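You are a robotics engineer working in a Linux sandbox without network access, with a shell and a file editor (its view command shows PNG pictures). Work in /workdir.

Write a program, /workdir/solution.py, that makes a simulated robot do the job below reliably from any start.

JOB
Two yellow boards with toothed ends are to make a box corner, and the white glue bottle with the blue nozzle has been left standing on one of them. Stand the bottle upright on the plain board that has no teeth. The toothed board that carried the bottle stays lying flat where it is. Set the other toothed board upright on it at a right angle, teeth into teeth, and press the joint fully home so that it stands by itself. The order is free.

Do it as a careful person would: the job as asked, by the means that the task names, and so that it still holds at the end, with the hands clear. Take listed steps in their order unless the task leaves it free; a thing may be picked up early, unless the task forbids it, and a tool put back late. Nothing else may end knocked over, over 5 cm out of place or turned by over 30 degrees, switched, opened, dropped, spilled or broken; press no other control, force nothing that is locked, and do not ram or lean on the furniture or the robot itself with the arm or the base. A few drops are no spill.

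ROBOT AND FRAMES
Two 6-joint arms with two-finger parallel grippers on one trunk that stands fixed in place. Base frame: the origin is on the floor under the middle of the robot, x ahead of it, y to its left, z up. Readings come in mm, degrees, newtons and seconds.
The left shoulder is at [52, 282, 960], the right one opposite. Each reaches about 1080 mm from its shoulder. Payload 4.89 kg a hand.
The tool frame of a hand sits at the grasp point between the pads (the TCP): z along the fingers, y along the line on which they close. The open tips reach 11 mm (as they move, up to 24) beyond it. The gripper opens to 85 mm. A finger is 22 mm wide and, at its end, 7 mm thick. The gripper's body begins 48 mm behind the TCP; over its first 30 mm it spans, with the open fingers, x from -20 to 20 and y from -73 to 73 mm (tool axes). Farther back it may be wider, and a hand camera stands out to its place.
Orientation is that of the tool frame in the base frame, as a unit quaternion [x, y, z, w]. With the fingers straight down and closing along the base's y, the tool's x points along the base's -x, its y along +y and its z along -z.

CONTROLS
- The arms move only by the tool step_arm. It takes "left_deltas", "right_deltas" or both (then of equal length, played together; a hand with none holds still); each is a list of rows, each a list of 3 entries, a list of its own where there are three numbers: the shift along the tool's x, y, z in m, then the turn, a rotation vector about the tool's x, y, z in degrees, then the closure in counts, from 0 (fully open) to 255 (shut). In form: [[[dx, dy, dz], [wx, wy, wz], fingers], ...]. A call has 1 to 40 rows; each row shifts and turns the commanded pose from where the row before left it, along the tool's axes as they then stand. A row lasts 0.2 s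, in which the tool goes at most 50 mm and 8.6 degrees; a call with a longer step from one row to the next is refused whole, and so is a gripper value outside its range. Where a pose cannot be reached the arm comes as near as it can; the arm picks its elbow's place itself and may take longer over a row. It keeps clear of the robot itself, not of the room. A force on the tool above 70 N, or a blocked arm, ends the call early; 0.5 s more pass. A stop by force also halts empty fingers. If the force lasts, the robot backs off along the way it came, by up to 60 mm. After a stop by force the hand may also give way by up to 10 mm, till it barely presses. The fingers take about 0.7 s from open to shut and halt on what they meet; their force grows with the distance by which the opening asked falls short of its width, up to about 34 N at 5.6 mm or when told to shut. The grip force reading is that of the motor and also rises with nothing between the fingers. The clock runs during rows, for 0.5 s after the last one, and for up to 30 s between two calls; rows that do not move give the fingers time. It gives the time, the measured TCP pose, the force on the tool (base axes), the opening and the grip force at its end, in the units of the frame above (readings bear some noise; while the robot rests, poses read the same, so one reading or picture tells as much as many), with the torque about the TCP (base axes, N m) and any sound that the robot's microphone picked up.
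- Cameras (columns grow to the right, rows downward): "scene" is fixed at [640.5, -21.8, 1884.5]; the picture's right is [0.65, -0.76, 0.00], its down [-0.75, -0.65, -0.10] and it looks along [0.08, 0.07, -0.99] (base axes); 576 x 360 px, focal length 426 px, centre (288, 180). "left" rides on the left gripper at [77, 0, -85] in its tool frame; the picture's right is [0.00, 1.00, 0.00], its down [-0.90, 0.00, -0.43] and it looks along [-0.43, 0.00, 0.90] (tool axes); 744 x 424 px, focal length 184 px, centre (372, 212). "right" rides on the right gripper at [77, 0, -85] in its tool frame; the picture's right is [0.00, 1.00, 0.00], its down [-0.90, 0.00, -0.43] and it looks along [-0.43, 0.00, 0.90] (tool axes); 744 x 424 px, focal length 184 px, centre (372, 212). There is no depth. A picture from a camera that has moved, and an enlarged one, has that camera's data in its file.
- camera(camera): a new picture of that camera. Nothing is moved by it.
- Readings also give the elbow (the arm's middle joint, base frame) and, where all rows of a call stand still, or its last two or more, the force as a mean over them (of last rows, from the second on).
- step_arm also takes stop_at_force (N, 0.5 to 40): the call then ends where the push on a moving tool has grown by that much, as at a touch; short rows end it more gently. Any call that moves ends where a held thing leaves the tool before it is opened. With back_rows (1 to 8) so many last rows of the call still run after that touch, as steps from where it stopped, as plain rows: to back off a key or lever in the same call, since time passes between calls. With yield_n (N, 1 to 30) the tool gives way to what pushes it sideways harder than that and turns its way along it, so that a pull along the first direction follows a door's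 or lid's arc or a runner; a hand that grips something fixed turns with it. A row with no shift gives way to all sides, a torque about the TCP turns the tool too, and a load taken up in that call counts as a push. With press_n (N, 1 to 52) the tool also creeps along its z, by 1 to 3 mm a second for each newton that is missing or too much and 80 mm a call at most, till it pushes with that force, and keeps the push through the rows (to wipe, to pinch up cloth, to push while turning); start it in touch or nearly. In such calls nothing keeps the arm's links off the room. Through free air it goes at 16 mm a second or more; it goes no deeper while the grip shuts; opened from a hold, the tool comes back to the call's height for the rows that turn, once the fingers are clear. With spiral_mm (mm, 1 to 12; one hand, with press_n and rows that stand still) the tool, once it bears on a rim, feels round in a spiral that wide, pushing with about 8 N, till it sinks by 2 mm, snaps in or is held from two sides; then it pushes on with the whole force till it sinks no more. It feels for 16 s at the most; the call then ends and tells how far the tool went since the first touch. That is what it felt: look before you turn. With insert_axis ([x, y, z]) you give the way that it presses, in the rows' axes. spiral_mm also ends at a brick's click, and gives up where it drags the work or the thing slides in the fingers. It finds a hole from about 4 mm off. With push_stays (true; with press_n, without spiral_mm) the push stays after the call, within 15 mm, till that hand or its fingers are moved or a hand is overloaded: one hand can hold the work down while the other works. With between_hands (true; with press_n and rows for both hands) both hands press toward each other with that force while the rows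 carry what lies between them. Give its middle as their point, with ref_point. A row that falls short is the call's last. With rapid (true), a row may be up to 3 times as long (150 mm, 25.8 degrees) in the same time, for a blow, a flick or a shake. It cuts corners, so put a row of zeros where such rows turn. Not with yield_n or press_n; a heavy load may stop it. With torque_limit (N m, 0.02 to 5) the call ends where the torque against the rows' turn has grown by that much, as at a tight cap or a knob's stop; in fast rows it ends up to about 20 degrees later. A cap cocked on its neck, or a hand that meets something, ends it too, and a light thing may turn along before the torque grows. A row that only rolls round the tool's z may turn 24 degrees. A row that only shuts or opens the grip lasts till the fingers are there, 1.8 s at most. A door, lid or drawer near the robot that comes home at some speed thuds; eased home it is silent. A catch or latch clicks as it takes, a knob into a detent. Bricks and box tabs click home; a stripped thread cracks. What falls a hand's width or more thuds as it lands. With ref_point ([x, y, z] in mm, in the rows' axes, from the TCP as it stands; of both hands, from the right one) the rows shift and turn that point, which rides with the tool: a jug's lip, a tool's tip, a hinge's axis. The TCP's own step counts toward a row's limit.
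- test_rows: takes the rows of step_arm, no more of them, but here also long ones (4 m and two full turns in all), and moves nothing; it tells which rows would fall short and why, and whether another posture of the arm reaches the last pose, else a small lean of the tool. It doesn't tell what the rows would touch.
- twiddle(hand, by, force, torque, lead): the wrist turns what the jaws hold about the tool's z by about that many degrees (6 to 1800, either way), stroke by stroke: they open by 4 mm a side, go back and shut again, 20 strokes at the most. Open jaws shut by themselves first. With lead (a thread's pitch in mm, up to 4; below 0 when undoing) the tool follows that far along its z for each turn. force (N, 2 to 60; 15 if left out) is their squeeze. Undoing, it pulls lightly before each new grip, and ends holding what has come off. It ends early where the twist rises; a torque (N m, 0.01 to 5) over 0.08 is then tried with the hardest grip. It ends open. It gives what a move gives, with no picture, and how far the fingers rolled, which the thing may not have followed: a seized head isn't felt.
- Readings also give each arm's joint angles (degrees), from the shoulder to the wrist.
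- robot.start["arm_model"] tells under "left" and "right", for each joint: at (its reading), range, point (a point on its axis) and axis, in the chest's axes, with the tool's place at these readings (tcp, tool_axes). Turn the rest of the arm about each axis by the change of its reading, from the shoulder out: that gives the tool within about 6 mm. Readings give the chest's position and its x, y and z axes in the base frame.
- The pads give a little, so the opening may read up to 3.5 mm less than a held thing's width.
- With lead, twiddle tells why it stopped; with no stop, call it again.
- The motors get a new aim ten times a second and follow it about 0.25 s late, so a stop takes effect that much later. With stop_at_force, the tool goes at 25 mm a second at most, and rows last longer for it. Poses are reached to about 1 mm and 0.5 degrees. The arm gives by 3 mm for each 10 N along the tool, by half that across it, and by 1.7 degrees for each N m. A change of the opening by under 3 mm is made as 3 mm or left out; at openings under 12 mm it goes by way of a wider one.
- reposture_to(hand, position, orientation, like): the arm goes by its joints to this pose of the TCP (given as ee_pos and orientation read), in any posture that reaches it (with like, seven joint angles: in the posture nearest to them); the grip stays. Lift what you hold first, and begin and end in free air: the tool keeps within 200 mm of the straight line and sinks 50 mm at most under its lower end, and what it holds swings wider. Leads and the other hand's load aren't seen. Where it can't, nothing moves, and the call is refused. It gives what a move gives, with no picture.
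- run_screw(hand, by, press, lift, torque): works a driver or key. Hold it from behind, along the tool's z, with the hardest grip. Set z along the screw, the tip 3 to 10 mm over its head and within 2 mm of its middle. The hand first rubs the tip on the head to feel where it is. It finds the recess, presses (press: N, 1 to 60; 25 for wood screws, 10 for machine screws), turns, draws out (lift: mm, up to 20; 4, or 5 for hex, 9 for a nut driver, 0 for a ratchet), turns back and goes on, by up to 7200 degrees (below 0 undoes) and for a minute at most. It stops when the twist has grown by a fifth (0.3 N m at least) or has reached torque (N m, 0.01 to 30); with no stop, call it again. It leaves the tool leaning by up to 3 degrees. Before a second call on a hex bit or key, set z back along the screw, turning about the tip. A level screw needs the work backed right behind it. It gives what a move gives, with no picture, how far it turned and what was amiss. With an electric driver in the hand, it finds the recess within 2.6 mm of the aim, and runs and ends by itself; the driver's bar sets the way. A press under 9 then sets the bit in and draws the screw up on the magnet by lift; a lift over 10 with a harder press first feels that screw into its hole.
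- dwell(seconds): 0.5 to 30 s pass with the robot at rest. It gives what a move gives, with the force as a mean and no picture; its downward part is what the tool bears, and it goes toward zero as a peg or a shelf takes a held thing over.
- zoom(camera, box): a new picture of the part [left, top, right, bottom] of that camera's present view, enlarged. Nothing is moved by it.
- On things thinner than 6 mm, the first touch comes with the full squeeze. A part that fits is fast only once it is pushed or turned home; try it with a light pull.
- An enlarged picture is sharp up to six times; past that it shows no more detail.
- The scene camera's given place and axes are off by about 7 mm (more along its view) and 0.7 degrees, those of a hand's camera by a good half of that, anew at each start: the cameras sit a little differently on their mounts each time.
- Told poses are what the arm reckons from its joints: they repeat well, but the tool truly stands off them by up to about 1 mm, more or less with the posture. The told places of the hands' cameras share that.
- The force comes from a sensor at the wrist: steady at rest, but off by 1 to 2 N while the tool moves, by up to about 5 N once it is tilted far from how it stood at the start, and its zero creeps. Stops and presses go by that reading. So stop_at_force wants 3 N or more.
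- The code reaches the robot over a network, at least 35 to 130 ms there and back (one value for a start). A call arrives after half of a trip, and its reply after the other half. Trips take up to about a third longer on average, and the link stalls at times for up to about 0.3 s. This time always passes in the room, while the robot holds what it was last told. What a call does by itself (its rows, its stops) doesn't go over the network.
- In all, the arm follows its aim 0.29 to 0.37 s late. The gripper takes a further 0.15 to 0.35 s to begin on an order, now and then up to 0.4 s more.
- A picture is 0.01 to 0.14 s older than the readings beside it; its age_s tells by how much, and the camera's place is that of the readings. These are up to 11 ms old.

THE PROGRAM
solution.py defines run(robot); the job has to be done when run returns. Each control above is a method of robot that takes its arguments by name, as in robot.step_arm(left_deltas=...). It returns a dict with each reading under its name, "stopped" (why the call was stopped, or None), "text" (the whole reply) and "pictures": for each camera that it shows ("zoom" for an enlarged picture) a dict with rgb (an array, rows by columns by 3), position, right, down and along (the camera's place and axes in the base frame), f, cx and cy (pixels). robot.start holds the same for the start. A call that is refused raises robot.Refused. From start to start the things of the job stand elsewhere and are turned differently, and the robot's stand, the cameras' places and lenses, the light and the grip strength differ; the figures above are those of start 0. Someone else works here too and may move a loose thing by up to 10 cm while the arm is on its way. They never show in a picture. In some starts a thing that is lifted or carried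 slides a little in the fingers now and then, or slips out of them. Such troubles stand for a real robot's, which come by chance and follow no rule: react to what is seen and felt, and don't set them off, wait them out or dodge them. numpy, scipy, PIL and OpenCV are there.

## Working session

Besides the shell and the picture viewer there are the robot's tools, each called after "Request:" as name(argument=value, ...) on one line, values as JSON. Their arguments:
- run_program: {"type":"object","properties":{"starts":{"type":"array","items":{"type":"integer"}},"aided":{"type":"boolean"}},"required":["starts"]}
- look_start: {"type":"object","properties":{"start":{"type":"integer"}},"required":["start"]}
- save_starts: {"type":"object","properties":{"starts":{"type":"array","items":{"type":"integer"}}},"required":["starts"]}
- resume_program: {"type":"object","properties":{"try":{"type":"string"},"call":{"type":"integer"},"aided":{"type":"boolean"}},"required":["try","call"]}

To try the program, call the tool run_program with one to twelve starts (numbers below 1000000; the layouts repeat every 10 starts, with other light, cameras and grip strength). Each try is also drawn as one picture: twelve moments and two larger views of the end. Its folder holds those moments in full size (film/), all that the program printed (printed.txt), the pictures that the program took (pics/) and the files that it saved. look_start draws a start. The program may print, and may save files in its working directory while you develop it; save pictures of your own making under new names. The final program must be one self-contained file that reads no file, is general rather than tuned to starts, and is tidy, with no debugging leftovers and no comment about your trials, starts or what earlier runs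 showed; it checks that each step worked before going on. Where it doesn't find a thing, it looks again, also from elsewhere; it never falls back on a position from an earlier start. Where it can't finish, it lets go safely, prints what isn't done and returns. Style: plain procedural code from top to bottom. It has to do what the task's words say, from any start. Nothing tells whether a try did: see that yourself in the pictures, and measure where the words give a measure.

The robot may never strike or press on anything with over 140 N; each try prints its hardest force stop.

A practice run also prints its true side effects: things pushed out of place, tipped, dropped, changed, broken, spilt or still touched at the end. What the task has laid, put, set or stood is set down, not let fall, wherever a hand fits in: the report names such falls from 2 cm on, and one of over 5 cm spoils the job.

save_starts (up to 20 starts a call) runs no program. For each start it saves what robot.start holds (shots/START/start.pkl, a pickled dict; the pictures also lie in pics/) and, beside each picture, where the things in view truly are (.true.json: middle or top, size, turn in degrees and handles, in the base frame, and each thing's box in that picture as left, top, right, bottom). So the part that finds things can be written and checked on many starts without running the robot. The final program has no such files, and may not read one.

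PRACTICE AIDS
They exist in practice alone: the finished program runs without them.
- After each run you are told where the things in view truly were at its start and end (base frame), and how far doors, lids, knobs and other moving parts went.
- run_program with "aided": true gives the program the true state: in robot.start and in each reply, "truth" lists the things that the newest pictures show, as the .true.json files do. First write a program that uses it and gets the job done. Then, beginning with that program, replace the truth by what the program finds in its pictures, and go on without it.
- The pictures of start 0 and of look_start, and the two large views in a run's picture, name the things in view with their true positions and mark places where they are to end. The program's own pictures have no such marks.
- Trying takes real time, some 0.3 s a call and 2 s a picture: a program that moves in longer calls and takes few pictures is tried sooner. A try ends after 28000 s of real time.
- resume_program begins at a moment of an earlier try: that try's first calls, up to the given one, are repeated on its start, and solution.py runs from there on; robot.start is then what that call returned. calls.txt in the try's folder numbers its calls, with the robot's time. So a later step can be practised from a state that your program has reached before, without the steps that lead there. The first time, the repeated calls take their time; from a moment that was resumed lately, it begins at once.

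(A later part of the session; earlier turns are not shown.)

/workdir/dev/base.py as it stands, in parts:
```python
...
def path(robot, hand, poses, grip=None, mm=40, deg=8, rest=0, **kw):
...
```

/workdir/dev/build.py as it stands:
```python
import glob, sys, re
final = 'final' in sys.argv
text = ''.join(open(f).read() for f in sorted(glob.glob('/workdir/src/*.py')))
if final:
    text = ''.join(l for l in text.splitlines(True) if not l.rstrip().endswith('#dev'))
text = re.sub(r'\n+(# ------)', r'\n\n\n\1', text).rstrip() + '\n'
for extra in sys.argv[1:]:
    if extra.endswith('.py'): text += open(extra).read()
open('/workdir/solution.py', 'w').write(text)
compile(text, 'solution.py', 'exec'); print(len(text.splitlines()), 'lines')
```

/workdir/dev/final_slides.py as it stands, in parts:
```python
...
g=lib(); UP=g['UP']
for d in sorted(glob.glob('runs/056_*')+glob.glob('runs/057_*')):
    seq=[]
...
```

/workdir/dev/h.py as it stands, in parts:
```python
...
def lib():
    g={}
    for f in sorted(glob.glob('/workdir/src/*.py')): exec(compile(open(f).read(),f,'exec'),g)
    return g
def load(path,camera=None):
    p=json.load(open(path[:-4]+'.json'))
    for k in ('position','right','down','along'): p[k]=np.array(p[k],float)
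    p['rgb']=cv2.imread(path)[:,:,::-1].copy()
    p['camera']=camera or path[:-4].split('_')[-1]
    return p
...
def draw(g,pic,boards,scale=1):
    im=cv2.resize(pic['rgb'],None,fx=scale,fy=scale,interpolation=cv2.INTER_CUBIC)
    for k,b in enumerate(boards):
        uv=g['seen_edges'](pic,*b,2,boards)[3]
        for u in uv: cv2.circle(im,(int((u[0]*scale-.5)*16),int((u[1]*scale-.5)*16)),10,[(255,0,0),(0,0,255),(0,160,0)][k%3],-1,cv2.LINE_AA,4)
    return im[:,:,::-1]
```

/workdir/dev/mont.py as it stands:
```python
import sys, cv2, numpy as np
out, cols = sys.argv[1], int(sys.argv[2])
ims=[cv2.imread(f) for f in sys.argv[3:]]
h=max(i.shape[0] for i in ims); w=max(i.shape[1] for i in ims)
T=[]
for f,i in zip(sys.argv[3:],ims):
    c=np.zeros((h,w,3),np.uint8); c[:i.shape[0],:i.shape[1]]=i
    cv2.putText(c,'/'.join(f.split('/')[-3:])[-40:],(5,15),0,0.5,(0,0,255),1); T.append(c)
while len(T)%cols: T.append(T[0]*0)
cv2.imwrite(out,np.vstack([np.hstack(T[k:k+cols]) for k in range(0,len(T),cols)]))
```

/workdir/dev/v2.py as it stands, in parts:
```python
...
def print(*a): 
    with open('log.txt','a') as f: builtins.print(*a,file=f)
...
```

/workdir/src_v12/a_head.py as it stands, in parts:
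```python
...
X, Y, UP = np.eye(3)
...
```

View /workdir/m.png

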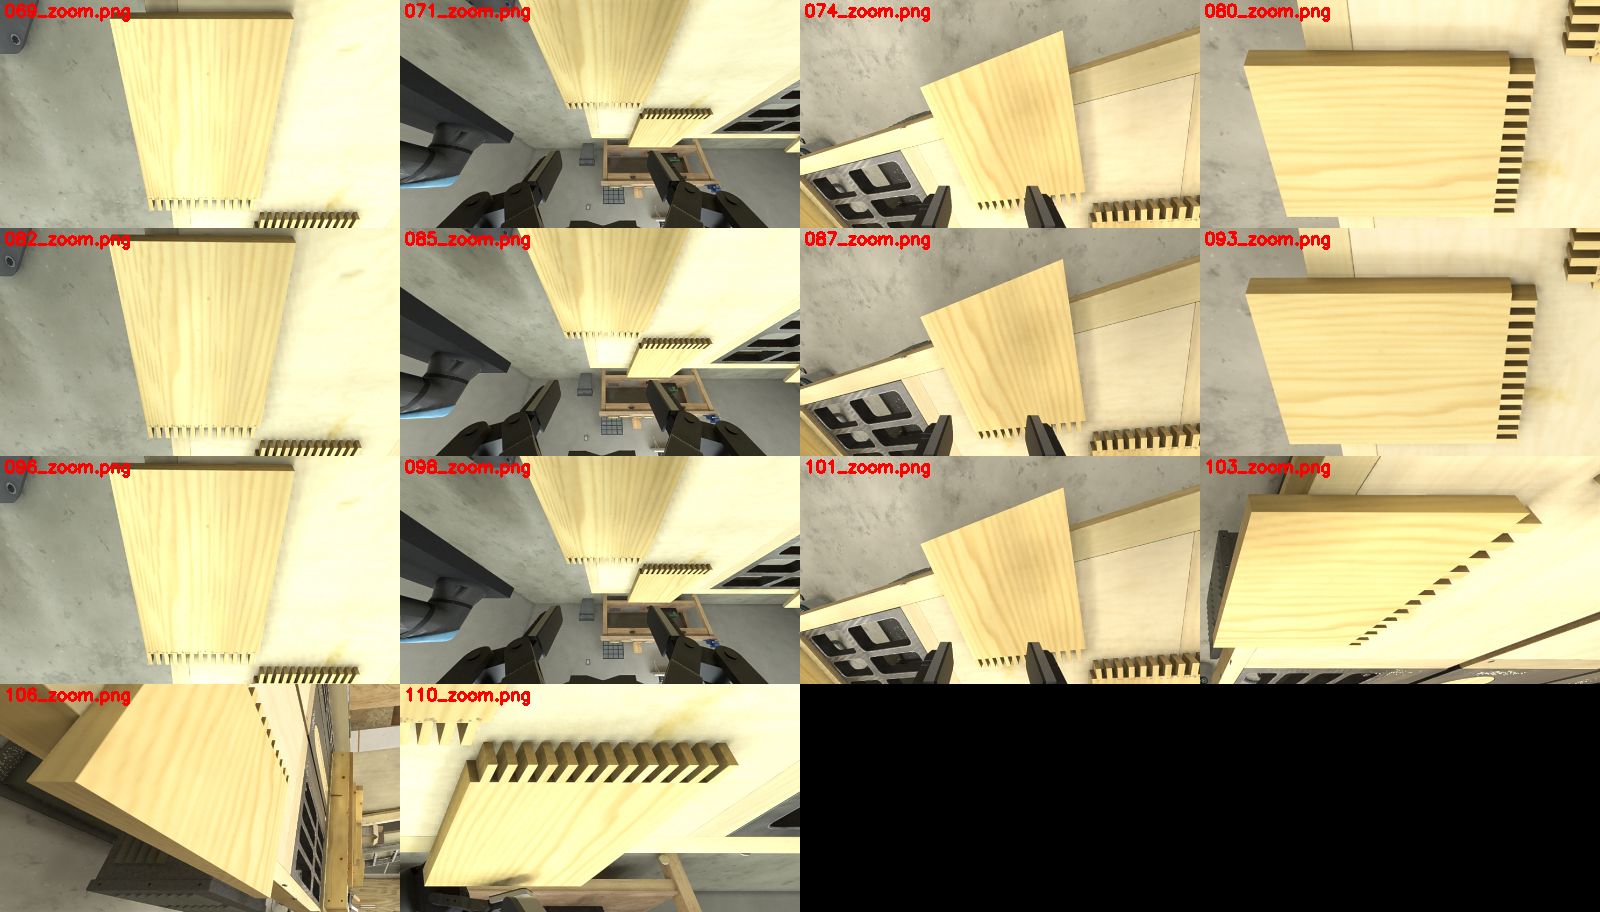

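```bash
cd /workdir && cat > dev/t_st1.py <<'E'
import sys; sys.path.insert(0,'dev')
from h import *
g=lib(); UP=g['UP']; g['forget_everything']()
d='runs/057_start91535/pics/'
# true pose of the loose board: middle (865,-283,879), teeth toward +y
p=np.array([865,-283+102.5-9.525,879.0])
for n in ['074','087','101','080','103','106']:
    pic=load(d+n+'_zoom.png','right')
    for k,R in enumerate([np.eye(3),np.diag([-1.,1,-1])]):
        pose,share,_=g['match_lying'](pic,(p,R))
        print(n,'face',k,'share %.2f'%share,pose[0]-p,g['turn_of'](pose[1]@R.T),'sat %.2f'%(pic['rgb'][...,0]>=254).mean())
        if n=='074': cv2.imwrite('m%d.png'%k,draw(g,pic,[(g['TOOTHED'],pose)]))
E
python3 dev/t_st1.py; python3 dev/mont.py m.png 2 m0.png m1.png
python3 - <<'E'
import glob,re,numpy as np
S=[[],[],[]]
for f in sorted(glob.glob('/workdir/runs/04[2-5]_*/log.txt')+glob.glob('/workdir/runs/05[245]_*/log.txt')):
    L=[l for l in open(f) if ' sight right loose ' in l]
    v=[float(l.split()[4]) for l in L]
    if len(v)>=4:
        for k in range(3): S[k].append((v[1+k],f.split('/')[3]))
for k in range(3):
    s=sorted(S[k]); print('station',k,len(s),'median',s[len(s)//2][0],s[:6])
E
```

```text
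074 face 0 share 0.96 [-0.75  0.39  1.86] [-0.21  0.02 -0.3 ] sat 0.29
074 face 1 share 0.96 [-0.8   0.39  1.82] [-0.21 -0.01 -0.29] sat 0.29
087 face 0 share 0.96 [-0.94  0.25  2.37] [-0.13  0.08 -0.32] sat 0.10
087 face 1 share 0.96 [-0.98  0.25  2.33] [-0.14  0.05 -0.31] sat 0.10
101 face 0 share 0.96 [-0.67  0.36  2.12] [-0.24  0.02 -0.31] sat 0.15
101 face 1 share 0.96 [-0.71  0.36  2.09] [-0.24  0.   -0.3 ] sat 0.15
080 face 0 share 0.94 [-1.58 -1.31  0.32] [-0.07 -0.08 -0.25] sat 0.50
080 face 1 share 0.86 [-2.17 -1.05  0.88] [-0.09  0.01 -0.26] sat 0.50
103 face 0 share 0.94 [-1.7   0.7   0.92] [ 0.05 -0.05 -0.24] sat 0.57
103 face 1 share 0.81 [-1.46  0.77  0.67] [ 0.04 -0.15 -0.25] sat 0.57
106 face 0 share 0.94 [-3.32 -0.3  -0.4 ] [ 0.05 -0.02  0.05] sat 0.31
106 face 1 share 0.88 [-3.17 -0.27 -0.57] [ 0.02 -0.05  0.01] sat 0.31
station 0 83 median 0.99 [(0.93, '042_start255'), (0.93, '055_start7316'), (0.95, '043_start267'), (0.95, '044_start1272'), (0.95, '044_start1281'), (0.95, '045_start50284')]
station 1 83 median 0.96 [(0.9, '042_start255'), (0.9, '044_start1272'), (0.91, '045_start50286'), (0.91, '052_start232'), (0.92, '044_start1281'), (0.92, '052_start244')]
station 2 83 median 0.95 [(0.85, '042_start247'), (0.86, '054_start308'), (0.91, '043_start267'), (0.91, '044_start1272'), (0.91, '044_start1278'), (0.91, '045_start50289')]
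```

View /workdir/m.png

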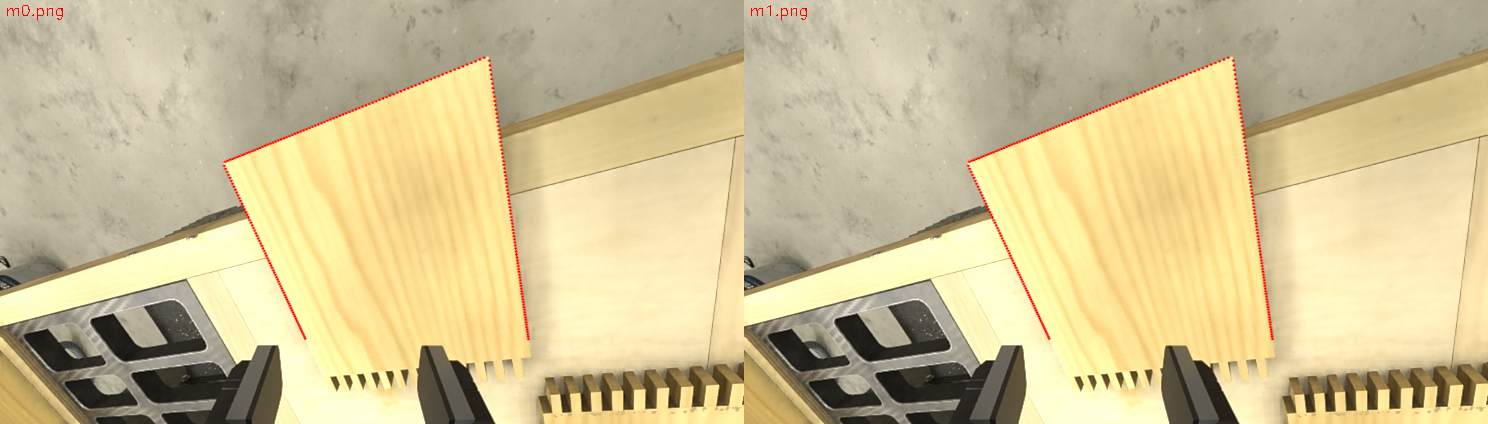

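```bash
cd /workdir && cp solution.py final_v12.py && python3 dev/build.py
```

```text
1374 lines
```

Request:
run_program(starts=[91535])

```text
start 91535: the program ran to its end; ended at 145 s after 118 calls; force stops 0; side effects: none; picture: runs/058_start91535/film.png
truly, at the start (base frame, mm): glue bottle middle [710.0, -20.0, 976.0], turned -90.0 degrees; uncut blank middle [745.0, 256.0, 879.0], turned 89.0 degrees; yellow pine side board middle [697.0, -60.0, 879.0], turned -90.0 degrees
truly, at the end (base frame, mm): glue bottle middle [742.0, 251.0, 976.0], turned -74.0 degrees; uncut blank middle [745.0, 256.0, 879.0], turned 89.0 degrees; yellow pine side board middle [698.0, -60.0, 879.0], turned -90.0 degrees; yellow pine end board middle [698.0, -153.0, 973.0], turned -90.0 degrees
```

```bash
cd /workdir && cp final_v12.py solution.py && grep -E 'sight|anew|align|search|spot|two views|bottle |leftview|END' runs/058_start91535/log.txt | cut -c1-230
```

```text
   3.3 first spot [707.48, -27.91, 890.08]
   3.3 search left flat 0.48 [686.0, -160.0, 880.48] 0.87 [691.01, -156.72, 885.38] -90.18 1.0
   3.3 sight right flat 0.82 0.65 [695.18, -153.42, 880.0] est [691.98, -153.68, 881.2] -90.15 1.0 mount [-0.61, -0.85, -3.06, 0.02, 0.08, -0.06]
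   3.3 align flat 0.91 [-2.26, -9.39, -11.29] [-1.27, -0.57, -13.23, -0.07, -0.31, 0.46]
   6.7 search right loose 0.58 [862.0, -192.0, 880.34] 0.91 [860.67, -191.27, 880.01] 89.88 1.0
   6.7 align loose 0.9 [0.11, -0.24, -0.23] [-1.75, -1.29, -13.4, -0.12, -0.27, 0.45]
  15.7 sight left flat 0.98 0.72 [699.49, -154.78, 885.19] est [698.01, -152.2, 879.44] -90.06 1.0 mount [1.97, 2.78, 8.25, 0.22, 0.28, 0.14]
  15.7 two views [710.61, -18.78, 889.46] 0.33
  19.1 sight left flat 0.75 0.65 [699.09, -152.14, 879.94] est [698.49, -152.09, 880.08] -89.91 1.0 mount [1.74, 2.83, 7.74, 0.23, 0.36, 0.02]
  19.1 bottle [711.24, -18.29, 890.5] 0.26
  21.5 bottle [710.56, -14.12, 891.12] 0.21
  23.3 bottle [710.45, -16.38, 890.13] 0.14
  54.7 sight right loose 0.93 0.86 [866.41, -188.95, 879.8] est [866.5, -189.03, 879.79] 90.09 1.0 mount [0.13, 2.65, 2.93, 0.04, 0.26, -0.19]
  58.6 sight left flat 0.94 0.86 [698.33, -152.64, 880.86] est [698.37, -152.16, 880.51] -89.87 1.0 mount [1.96, 2.83, 7.5, 0.26, 0.36, -0.04]
  61.1 sight left flat 0.93 0.72 [698.49, -152.19, 880.51] est [698.4, -152.15, 880.51] -89.87 1.0 mount [1.9, 2.7, 7.49, 0.25, 0.36, -0.04]
  64.7 sight right loose 0.83 0.83 [863.34, -186.52, 872.56] est [864.98, -189.58, 877.99] 89.97 1.0 mount [-1.32, 1.23, 2.23, 0.09, 0.31, -0.09]
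  68.4 sight right loose 0.94 0.83 [864.2, -190.01, 880.49] est [864.45, -189.74, 878.85] 89.98 1.0 mount [-0.53, 0.62, 1.71, 0.01, 0.2, -0.16]
  72.8 sight right loose 0.94 0.88 [864.06, -190.71, 878.18] est [864.56, -189.95, 878.32] 89.97 1.0 mount [-0.63, -0.04, 2.06, -0.04, 0.19, -0.14]
  81.6 leftview [1.76, 0.38, 1.66] 0.92
 144.5 END True True
```

```bash
cd /workdir && cat > dev/t_st2.py <<'E'
import sys; sys.path.insert(0,'dev')
from h import *
g=lib(); UP,X,Y=g['UP'],g['X'],g['Y']; g['forget_everything']()
T=g['TOOTHED']; p=np.array([865,-190.0,879.0]); rng=np.random.default_rng(0)
fs=['runs/057_start91535/pics/%s_zoom.png'%n for n in('074','087','101')]
def variants(pic,guess):
    poses=g['swung'](guess,UP,np.arange(-1.5,1.6,1.5))
    rough=g['slide_board'](pic,T,poses,g['lattice']([X,Y],[16,16],2),1.3)
    fine=g['slide_board'](pic,T,g['swung'](rough,UP,(-0.8,0,0.8)),g['lattice']([X,Y,UP],[9,9,12],1.5))
    return [g['fit_board'](pic,T,s,[10,10,10,1.5,1.5,3],(2.5,2,1.5,1,0.5)) for s in (guess,fine,rough)]
old=new=n=0
for f in fs:
    pic=load(f,'right')
    for k in range(14):
        guess=(p+rng.normal(0,[3,3,2]),g['turn'](rng.normal(0,0.2)*UP))
        v=variants(pic,guess)
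        a=max(v[:2],key=lambda x:x[1]); b=max(v,key=lambda x:x[1])
        bad=lambda r: abs(r[0][0][2]-881)>4
        old+=bad(a); new+=bad(b); n+=1
        if bad(a) or bad(b): print(f[-12:],guess[0]-p,[(round(float(x[1]),2),round(float(x[0][0][2]))) for x in v])
print('wrong: two starts',old,'three starts',new,'of',n)
E
python3 dev/t_st2.py
```

```text
074_zoom.png [-6.98 -0.66 -2.49] [(0.46, 875), (0.95, 863), (0.83, 874)]
074_zoom.png [-1.37  0.66 -2.02] [(0.83, 874), (0.94, 863), (0.83, 874)]
087_zoom.png [-1.98  2.81  0.1 ] [(0.61, 881), (0.96, 864), (0.96, 881)]
087_zoom.png [-6.75  1.16 -1.16] [(0.56, 875), (0.97, 864), (0.96, 881)]
101_zoom.png [-1.71 -3.09 -2.09] [(0.58, 874), (0.97, 864), (0.92, 874)]
101_zoom.png [ 4.21  3.45 -4.73] [(0.47, 873), (0.97, 864), (0.92, 874)]
101_zoom.png [-2.41  3.24 -0.58] [(0.57, 875), (0.96, 864), (0.96, 881)]
101_zoom.png [ 0.9  -0.32 -2.37] [(0.8, 878), (0.97, 864), (0.93, 874)]
101_zoom.png [ 1.54 -0.89 -1.06] [(0.81, 878), (0.96, 864), (0.96, 881)]
wrong: two starts 9 three starts 9 of 42
```

```bash
cd /workdir && md5sum solution.py final_v12.py runs/057_start91543/solution.py && grep -c -E '#dev|note\(' solution.py; ls -d runs/*_start620[0-9][0-9] 2>/dev/null
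```

```text
be4e04b2fcb8f0c0633197f301a0e061  solution.py
be4e04b2fcb8f0c0633197f301a0e061  final_v12.py
be4e04b2fcb8f0c0633197f301a0e061  runs/057_start91543/solution.py
0
```

Request:
run_program(starts=[62040,62041,62042,62043,62044,62045,62046,62047,62048,62049,62050,62051])

```text
start 62040: the program ran to its end; ended at 149 s after 120 calls; force stops 0; side effects: none; picture: runs/059_start62040/film.png
truly, at the start (base frame, mm): glue bottle middle [710.0, 30.0, 976.0], turned -90.0 degrees; uncut blank middle [760.0, 303.0, 879.0], turned 12.0 degrees; yellow pine side board middle [697.0, -10.0, 879.0], turned -90.0 degrees; yellow pine end board middle [865.0, -233.0, 879.0], turned 90.0 degrees
truly, at the end (base frame, mm): glue bottle middle [758.0, 304.0, 976.0], turned -70.0 degrees; uncut blank middle [760.0, 303.0, 879.0], turned 12.0 degrees; yellow pine side board middle [698.0, -10.0, 879.0], turned -90.0 degrees; yellow pine end board middle [698.0, -103.0, 973.0], turned -90.0 degrees

start 62041: the program ran to its end; ended at 179 s after 136 calls; force stops 0; side effects: none; picture: runs/059_start62041/film.png
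truly, at the start (base frame, mm): glue bottle middle [710.0, -20.0, 976.0], turned -90.0 degrees; uncut blank middle [798.0, 259.0, 879.0], turned 178.0 degrees; yellow pine side board middle [697.0, -60.0, 879.0], turned -90.0 degrees
truly, at the end (base frame, mm): glue bottle middle [797.0, 265.0, 976.0], turned -74.0 degrees; uncut blank middle [798.0, 259.0, 879.0], turned 178.0 degrees; yellow pine side board middle [697.0, -60.0, 879.0], turned -90.0 degrees; yellow pine end board middle [698.0, -153.0, 973.0], turned -90.0 degrees

start 62042: the program ran to its end; ended at 208 s after 162 calls; force stops 0; side effects: glue bottle was let fall 2 cm into its place; picture: runs/059_start62042/film.png
truly, at the start (base frame, mm): glue bottle middle [760.0, 30.0, 976.0], turned -90.0 degrees; uncut blank middle [809.0, 482.0, 879.0], turned -72.0 degrees; yellow pine side board middle [747.0, -10.0, 879.0], turned -90.0 degrees
truly, at the end (base frame, mm): glue bottle middle [777.0, 472.0, 976.0], turned -63.0 degrees; uncut blank middle [809.0, 482.0, 879.0], turned -72.0 degrees; yellow pine side board middle [747.0, -10.0, 879.0], turned -90.0 degrees; yellow pine end board middle [747.0, -103.0, 973.0], turned -90.0 degrees

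start 62043: the program ran to its end; ended at 160 s after 126 calls; force stops 0; side effects: none; picture: runs/059_start62043/film.png
truly, at the start (base frame, mm): glue bottle middle [710.0, 30.0, 976.0], turned -90.0 degrees; uncut blank middle [762.0, 277.0, 879.0], turned -152.0 degrees; yellow pine side board middle [697.0, -10.0, 879.0], turned -90.0 degrees; yellow pine end board middle [865.0, -233.0, 879.0], turned 90.0 degrees
truly, at the end (base frame, mm): glue bottle middle [764.0, 279.0, 976.0], turned -72.0 degrees; uncut blank middle [762.0, 277.0, 879.0], turned -152.0 degrees; yellow pine side board middle [698.0, -9.0, 879.0], turned -90.0 degrees; yellow pine end board middle [698.0, -103.0, 973.0], turned -90.0 degrees

start 62044: the program ran to its end; ended at 159 s after 122 calls; force stops 0; side effects: none; picture: runs/059_start62044/film.png
truly, at the start (base frame, mm): glue bottle middle [660.0, -20.0, 976.0], turned -90.0 degrees; uncut blank middle [744.0, 406.0, 879.0], turned -60.0 degrees; yellow pine side board middle [647.0, -60.0, 879.0], turned -90.0 degrees; yellow pine end board middle [815.0, -283.0, 879.0], turned 90.0 degrees
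truly, at the end (base frame, mm): glue bottle middle [742.0, 409.0, 976.0], turned -62.0 degrees; uncut blank middle [744.0, 406.0, 879.0], turned -60.0 degrees; yellow pine side board middle [648.0, -60.0, 879.0], turned -90.0 degrees; yellow pine end board middle [648.0, -153.0, 973.0], turned -90.0 degrees

start 62045: the program ran to its end; ended at 158 s after 125 calls; force stops 0; side effects: none; picture: runs/059_start62045/film.png
truly, at the start (base frame, mm): glue bottle middle [710.0, -20.0, 976.0], turned -90.0 degrees; uncut blank middle [745.0, 256.0, 879.0], turned 89.0 degrees; yellow pine side board middle [697.0, -60.0, 879.0], turned -90.0 degrees; yellow pine end board middle [865.0, -283.0, 879.0], turned 90.0 degrees
truly, at the end (base frame, mm): glue bottle middle [743.0, 259.0, 976.0], turned -74.0 degrees; uncut blank middle [745.0, 256.0, 879.0], turned 89.0 degrees; yellow pine side board middle [698.0, -60.0, 879.0], turned -90.0 degrees; yellow pine end board middle [698.0, -153.0, 973.0], turned -90.0 degrees

start 62046: the program ran to its end; ended at 141 s after 114 calls; force stops 0; side effects: none; picture: runs/059_start62046/film.png
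truly, at the start (base frame, mm): glue bottle middle [760.0, 80.0, 976.0], turned -90.0 degrees; uncut blank middle [863.0, 329.0, 879.0], turned 109.0 degrees; yellow pine side board middle [747.0, 40.0, 879.0], turned -90.0 degrees
truly, at the end (base frame, mm): glue bottle middle [863.0, 328.0, 976.0], turned -69.0 degrees; uncut blank middle [863.0, 329.0, 879.0], turned 109.0 degrees; yellow pine side board middle [748.0, 40.0, 879.0], turned -90.0 degrees; yellow pine end board middle [748.0, -53.0, 973.0], turned -90.0 degrees

start 62047: the program ran to its end; ended at 187 s after 160 calls; force stops 0; side effects: none; picture: runs/059_start62047/film.png
truly, at the start (base frame, mm): glue bottle middle [710.0, 30.0, 976.0], turned -90.0 degrees; uncut blank middle [854.0, 377.0, 879.0], turned 51.0 degrees; yellow pine side board middle [697.0, -10.0, 879.0], turned -90.0 degrees; yellow pine end board middle [865.0, -233.0, 879.0], turned 90.0 degrees
truly, at the end (base frame, mm): glue bottle middle [850.0, 383.0, 976.0], turned -65.0 degrees; uncut blank middle [854.0, 377.0, 879.0], turned 52.0 degrees; yellow pine side board middle [698.0, -10.0, 879.0], turned -90.0 degrees; yellow pine end board middle [697.0, -103.0, 973.0], turned -90.0 degrees

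start 62048: the program ran to its end; ended at 151 s after 119 calls; force stops 0; side effects: none; picture: runs/059_start62048/film.png
truly, at the start (base frame, mm): glue bottle middle [760.0, 80.0, 976.0], turned -90.0 degrees; uncut blank middle [822.0, 318.0, 879.0], turned 52.0 degrees; yellow pine side board middle [747.0, 40.0, 879.0], turned -90.0 degrees
truly, at the end (base frame, mm): glue bottle middle [824.0, 317.0, 976.0], turned -64.0 degrees; uncut blank middle [822.0, 318.0, 879.0], turned 52.0 degrees; yellow pine side board middle [748.0, 41.0, 879.0], turned -90.0 degrees; yellow pine end board middle [748.0, -53.0, 973.0], turned -90.0 degrees

start 62049: the program ran to its end; ended at 154 s after 120 calls; force stops 0; side effects: none; picture: runs/059_start62049/film.png
truly, at the start (base frame, mm): glue bottle middle [710.0, 30.0, 976.0], turned -90.0 degrees; uncut blank middle [761.0, 308.0, 879.0], turned -148.0 degrees; yellow pine side board middle [697.0, -10.0, 879.0], turned -90.0 degrees; yellow pine end board middle [865.0, -233.0, 879.0], turned 90.0 degrees
truly, at the end (base frame, mm): glue bottle middle [764.0, 310.0, 976.0], turned -71.0 degrees; uncut blank middle [761.0, 308.0, 879.0], turned -148.0 degrees; yellow pine side board middle [697.0, -10.0, 879.0], turned -90.0 degrees; yellow pine end board middle [697.0, -103.0, 973.0], turned -90.0 degrees

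start 62050: the program ran to its end; ended at 152 s after 124 calls; force stops 0; side effects: none; picture: runs/059_start62050/film.png
truly, at the start (base frame, mm): glue bottle middle [710.0, 30.0, 976.0], turned -90.0 degrees; uncut blank middle [760.0, 303.0, 879.0], turned 12.0 degrees; yellow pine side board middle [697.0, -10.0, 879.0], turned -90.0 degrees
truly, at the end (base frame, mm): glue bottle middle [758.0, 309.0, 976.0], turned -70.0 degrees; uncut blank middle [760.0, 303.0, 879.0], turned 12.0 degrees; yellow pine side board middle [697.0, -10.0, 879.0], turned -90.0 degrees; yellow pine end board middle [698.0, -103.0, 973.0], turned -90.0 degrees

start 62051: the program ran to its end; ended at 223 s after 181 calls; force stops 0; side effects: none; picture: runs/059_start62051/film.png
truly, at the start (base frame, mm): glue bottle middle [710.0, -20.0, 976.0], turned -90.0 degrees; uncut blank middle [798.0, 259.0, 879.0], turned 178.0 degrees; yellow pine side board middle [697.0, -60.0, 879.0], turned -90.0 degrees
truly, at the end (base frame, mm): glue bottle middle [799.0, 260.0, 976.0], turned -75.0 degrees; uncut blank middle [798.0, 259.0, 879.0], turned 178.0 degrees; yellow pine side board middle [698.0, -60.0, 879.0], turned -90.0 degrees; yellow pine end board middle [698.0, -153.0, 973.0], turned -90.0 degrees
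```

```bash
cd /workdir && sed -i "s#glob.glob('runs/056_\*')+glob.glob('runs/057_\*')#glob.glob('runs/059_*')#" dev/final_slides.py && python3 dev/final_slides.py | cut -c1-230; cat runs/059_*/printed.txt | wc -c; md5sum solution.py; python3 - <<'E'
import cv2,glob,json,numpy as np
fs=[]
for f in sorted(glob.glob('runs/059_start62042/pics/*_left.png'))[1:]:
    j=json.load(open(f[:-4]+'.json'))
    if j['position'][2]<1120: fs.append(f); print(f.split('/')[-1],j['position'])
ims=[]
for f in fs[-12:]:
    im=cv2.resize(cv2.imread(f),(400,228)); cv2.putText(im,f.split('/')[-1],(4,16),0,0.55,(0,0,255),2); ims.append(im)
cv2.imwrite('m.png',np.vstack([np.hstack(ims[i:i+4]) for i in range(0,12,4)]))
E
```

```text
059_start62040 bottle slides (mm): []  grip heights [57, 55, 55, 55, 55, 55, 55, 55, 55, 55, 55, 55, 55]
059_start62041 bottle slides (mm): [12, 12]  grip heights [58, 57, 57, 69, 81, 58, 57, 58, 58, 58, 61, 61, 61, 61, 61, 61, 61, 61]
059_start62042 bottle slides (mm): [13, 12, 18]  grip heights [54, 52, 52, 52, 65, 55, 52, 52, 52, 64, 64, 82]
059_start62043 bottle slides (mm): []  grip heights [59, 61, 60, 60, 60, 61, 61, 61, 61, 61, 61, 61]
059_start62044 bottle slides (mm): [5]  grip heights [56, 57, 57, 57, 57, 58, 58, 58, 58, 58, 58, 58, 63, 64, 63, 64, 64, 64]
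059_start62045 bottle slides (mm): []  grip heights [73, 51, 51, 51, 51, 51, 51, 51, 54, 54, 57, 57, 57]
059_start62046 bottle slides (mm): []  grip heights [59, 49, 49, 49, 49, 49, 49, 49, 49, 49, 49, 49, 49]
059_start62047 bottle slides (mm): [4]  grip heights [54, 58, 59, 59, 59, 59, 59, 59, 59, 59, 59, 60, 60, 60, 59, 60]
059_start62048 bottle slides (mm): []  grip heights [55, 53, 54, 53, 53, 54, 54, 54, 54, 54, 54, 54]
059_start62049 bottle slides (mm): []  grip heights [60, 61, 61, 61, 61, 61, 61, 61, 61, 61, 61, 61, 61]
059_start62050 bottle slides (mm): []  grip heights [55, 52, 52, 52, 52, 52, 52, 52, 54, 54, 54, 54, 54]
059_start62051 bottle slides (mm): [13, 12, 14]  grip heights [55, 51, 51, 64, 76, 61, 51, 51, 51, 65, 56, 52, 52, 52, 52, 54, 54, 54, 54, 54, 54, 54, 54]
0
be4e04b2fcb8f0c0633197f301a0e061  solution.py
028_left.png [758.8, 159.5, 1071.4]
030_left.png [757.5, 95.3, 1047.4]
032_left.png [757.5, 95.6, 1047.4]
035_left.png [757.8, 95.5, 1058.3]
037_left.png [758.5, 129.7, 1060.3]
056_left.png [770.5, 185.1, 1072.5]
058_left.png [766.6, 120.2, 1047.2]
061_left.png [766.6, 120.3, 1047.4]
063_left.png [766.5, 120.1, 1058.8]
065_left.png [767.4, 152.3, 1059.2]
067_left.png [767.5, 152.3, 1070.2]
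070_left.png [768.2, 186.4, 1070.5]
072_left.png [767.5, 137.4, 1101.0]
074_left.png [767.8, 137.5, 1108.4]
077_left.png [771.5, 169.5, 1106.7]
079_left.png [775.0, 201.5, 1107.9]
081_left.png [777.9, 233.8, 1107.0]
084_left.png [781.2, 266.8, 1107.2]
086_left.png [785.1, 298.7, 1107.8]
088_left.png [787.7, 330.6, 1107.2]
091_left.png [790.9, 362.4, 1107.7]
093_left.png [794.2, 394.5, 1107.4]
095_left.png [798.0, 426.4, 1107.9]
```

View /workdir/m.png

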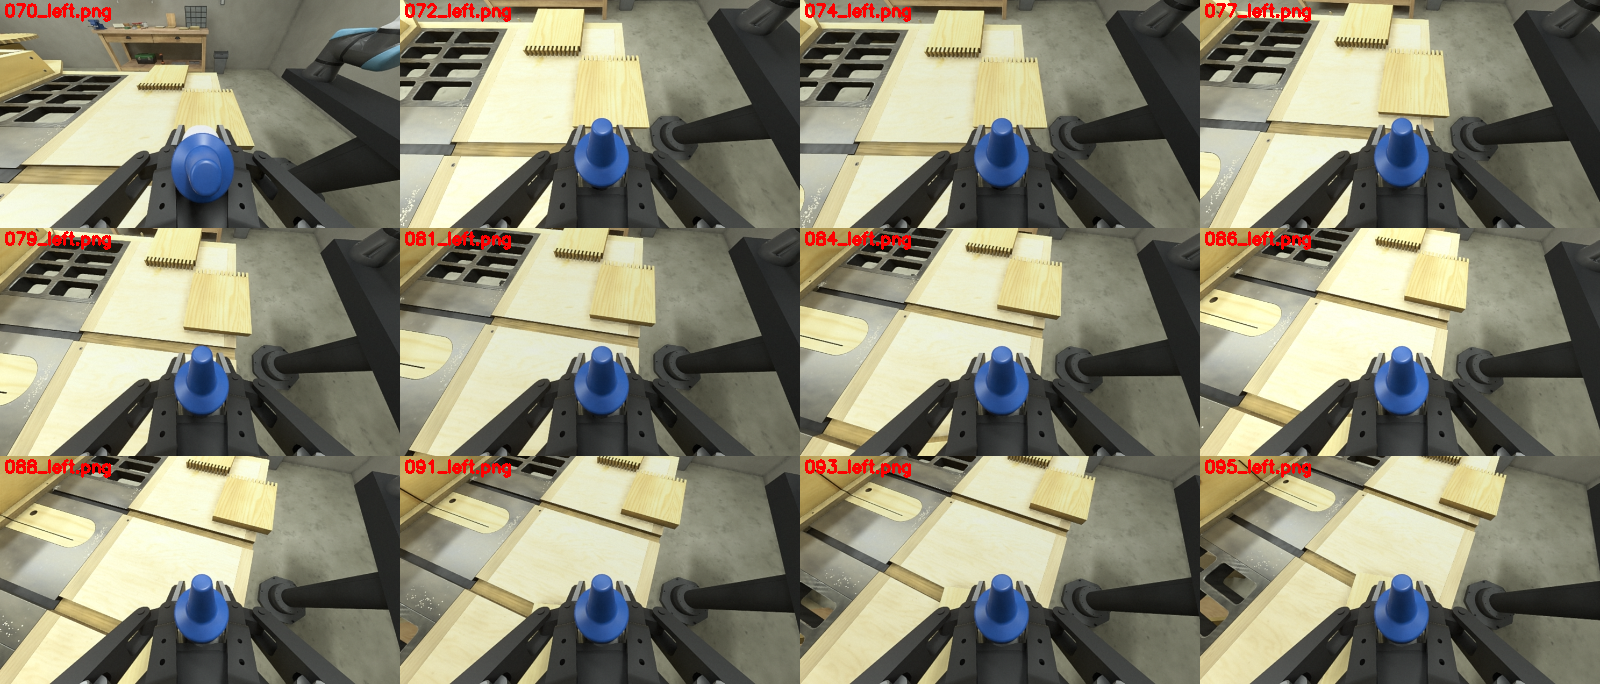

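View /workdir/runs/059_start62042/film.png

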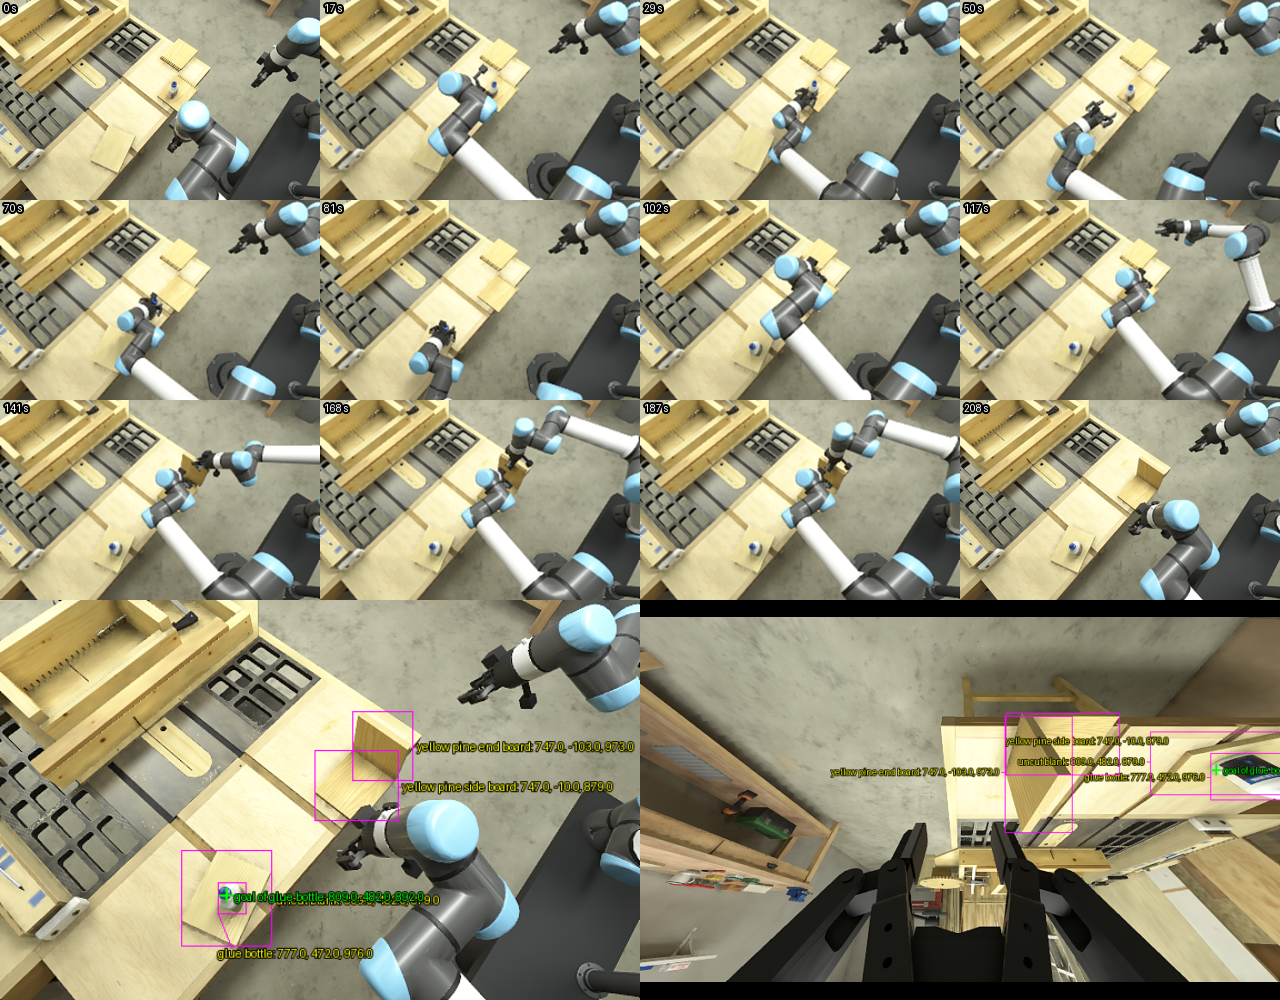

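```bash
cd /workdir && cat > dev/t_62042.py <<'E'
import sys; sys.path.insert(0,'dev')
from h import *
g=lib(); UP=g['UP']
d='runs/059_start62042/pics/'
for n in ['065','067','070','072','074','081','093','095']:
    pic=load(d+n+'_left.png')
    C=np.column_stack([pic['right'],pic['down'],pic['along']])
    L=np.array([[0,1,0],[-0.9,0,-0.43],[-0.43,0,0.9]]).T; L=L/np.linalg.norm(L,axis=0)
    R=C@L.T; p=pic['position']-R@[77,0,-85]
    tilt=np.degrees(np.arccos(-R[2,2]))
    def pose_of(n):
        A=g['turn'](n[3]*R[:,1])@g['frame'](UP,R[:,2]); return p+A@n[:3],A
    gr=np.array([6,0,-55,0.]); out=[]
    for o in g['blue_patches'](pic):
        if np.linalg.norm(g['cap_by_size'](pic,o)-(p+73*UP))<90:
            for s in [gr]+[gr+[0,0,-30,l] for l in (-30,0,20,40)]:
                v,m=g['fit_blue']([(pic,o)],pose_of,gr+[1,0,-10,0],[7,5,20,25],[s]); out.append((round(m,2),v,pose_of(v)[0]))
    out.sort(key=lambda x:x[0])
    print(n,'tcp',p,'tilt %.0f'%tilt,'| best',out[0],'| worst',out[-1][:2])
E
python3 dev/t_62042.py; sed -n '74,92p' runs/059_start62042/calls.txt | tr '\n' ';'; python3 dev/mont.py m.png 2 runs/059_start62042/pics/067_left.png runs/059_start62042/pics/070_left.png runs/059_start62042/pics/072_left.png runs/059_start62042/pics/095_left.png runs/059_start62042/film/04_70s.png runs/059_start62042/film/05_81s.png
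```

```text
065 tcp [765.08  98.21 958.08] tilt 70 | best (np.float64(0.16), array([ 16.45,  -0.83, -63.8 ,  -0.15]), array([763.55,  81.98, 894.24])) | worst (np.float64(1.77), array([ -5.  ,  -1.41, -70.09,   9.36]))
067 tcp [765.1   98.45 968.96] tilt 70 | best (np.float64(0.16), array([ 15.5 ,  -0.72, -63.61,  -0.89]), array([763.75,  83.99, 905.12])) | worst (np.float64(1.78), array([ -4.88,  -1.33, -70.09,   9.3 ]))
070 tcp [768.24 131.95 969.56] tilt 71 | best (np.float64(0.08), array([-12.24,  -0.79, -82.45,  25.31]), array([767.77, 107.77, 889.79])) | worst (np.float64(0.08), array([-12.24,  -0.79, -82.44,  25.31]))
072 tcp [767.64 131.34 986.46] tilt 45 | best (np.float64(0.2), array([ -2.51,  -0.81, -87.39,   6.22]), array([766.91, 124.36, 899.31])) | worst (np.float64(0.2), array([ -2.51,  -0.81, -87.39,   6.22]))
074 tcp [767.34 131.84 993.85] tilt 45 | best (np.float64(0.13), array([-26.96,  -0.55, -93.98, -19.12]), array([766.29, 188.09, 913.89])) | worst (np.float64(0.34), array([  9.18,  -0.46, -87.51,  17.69]))
081 tcp [778.5  229.   992.41] tilt 45 | best (np.float64(0.17), array([ -2.81,  -0.72, -87.45,   5.34]), array([778.67, 223.61, 905.08])) | worst (np.float64(0.17), array([ -2.79,  -0.72, -87.45,   5.36]))
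093 tcp [796.06 389.32 992.85] tilt 45 | best (np.float64(0.18), array([ -2.89,  -0.64, -87.48,   5.55]), array([797.77, 383.97, 905.49])) | worst (np.float64(0.36), array([  9.05,  -0.57, -87.56,  17.53]))
095 tcp [800.63 421.71 993.33] tilt 45 | best (np.float64(0.16), array([ -2.77,  -0.92, -87.49,   5.63]), array([802.46, 416.09, 905.99])) | worst (np.float64(0.3), array([  7.48,  -0.95, -87.46,  15.92]))
74 77.5 s camera;75 79.3 s step_arm;76 79.4 s camera;77 81.1 s step_arm;78 81.3 s camera;79 83.0 s step_arm;80 83.1 s camera;81 84.8 s step_arm;82 85.0 s camera;83 86.8 s step_arm;84 88.5 s step_arm;85 91.5 s step_arm;86 96.2 s step_arm;87 96.4 s zoom;88 96.7 s camera;89 96.8 s zoom;90 98.0 s step_arm;91 98.1 s zoom;92 102.1 s step_arm;
```

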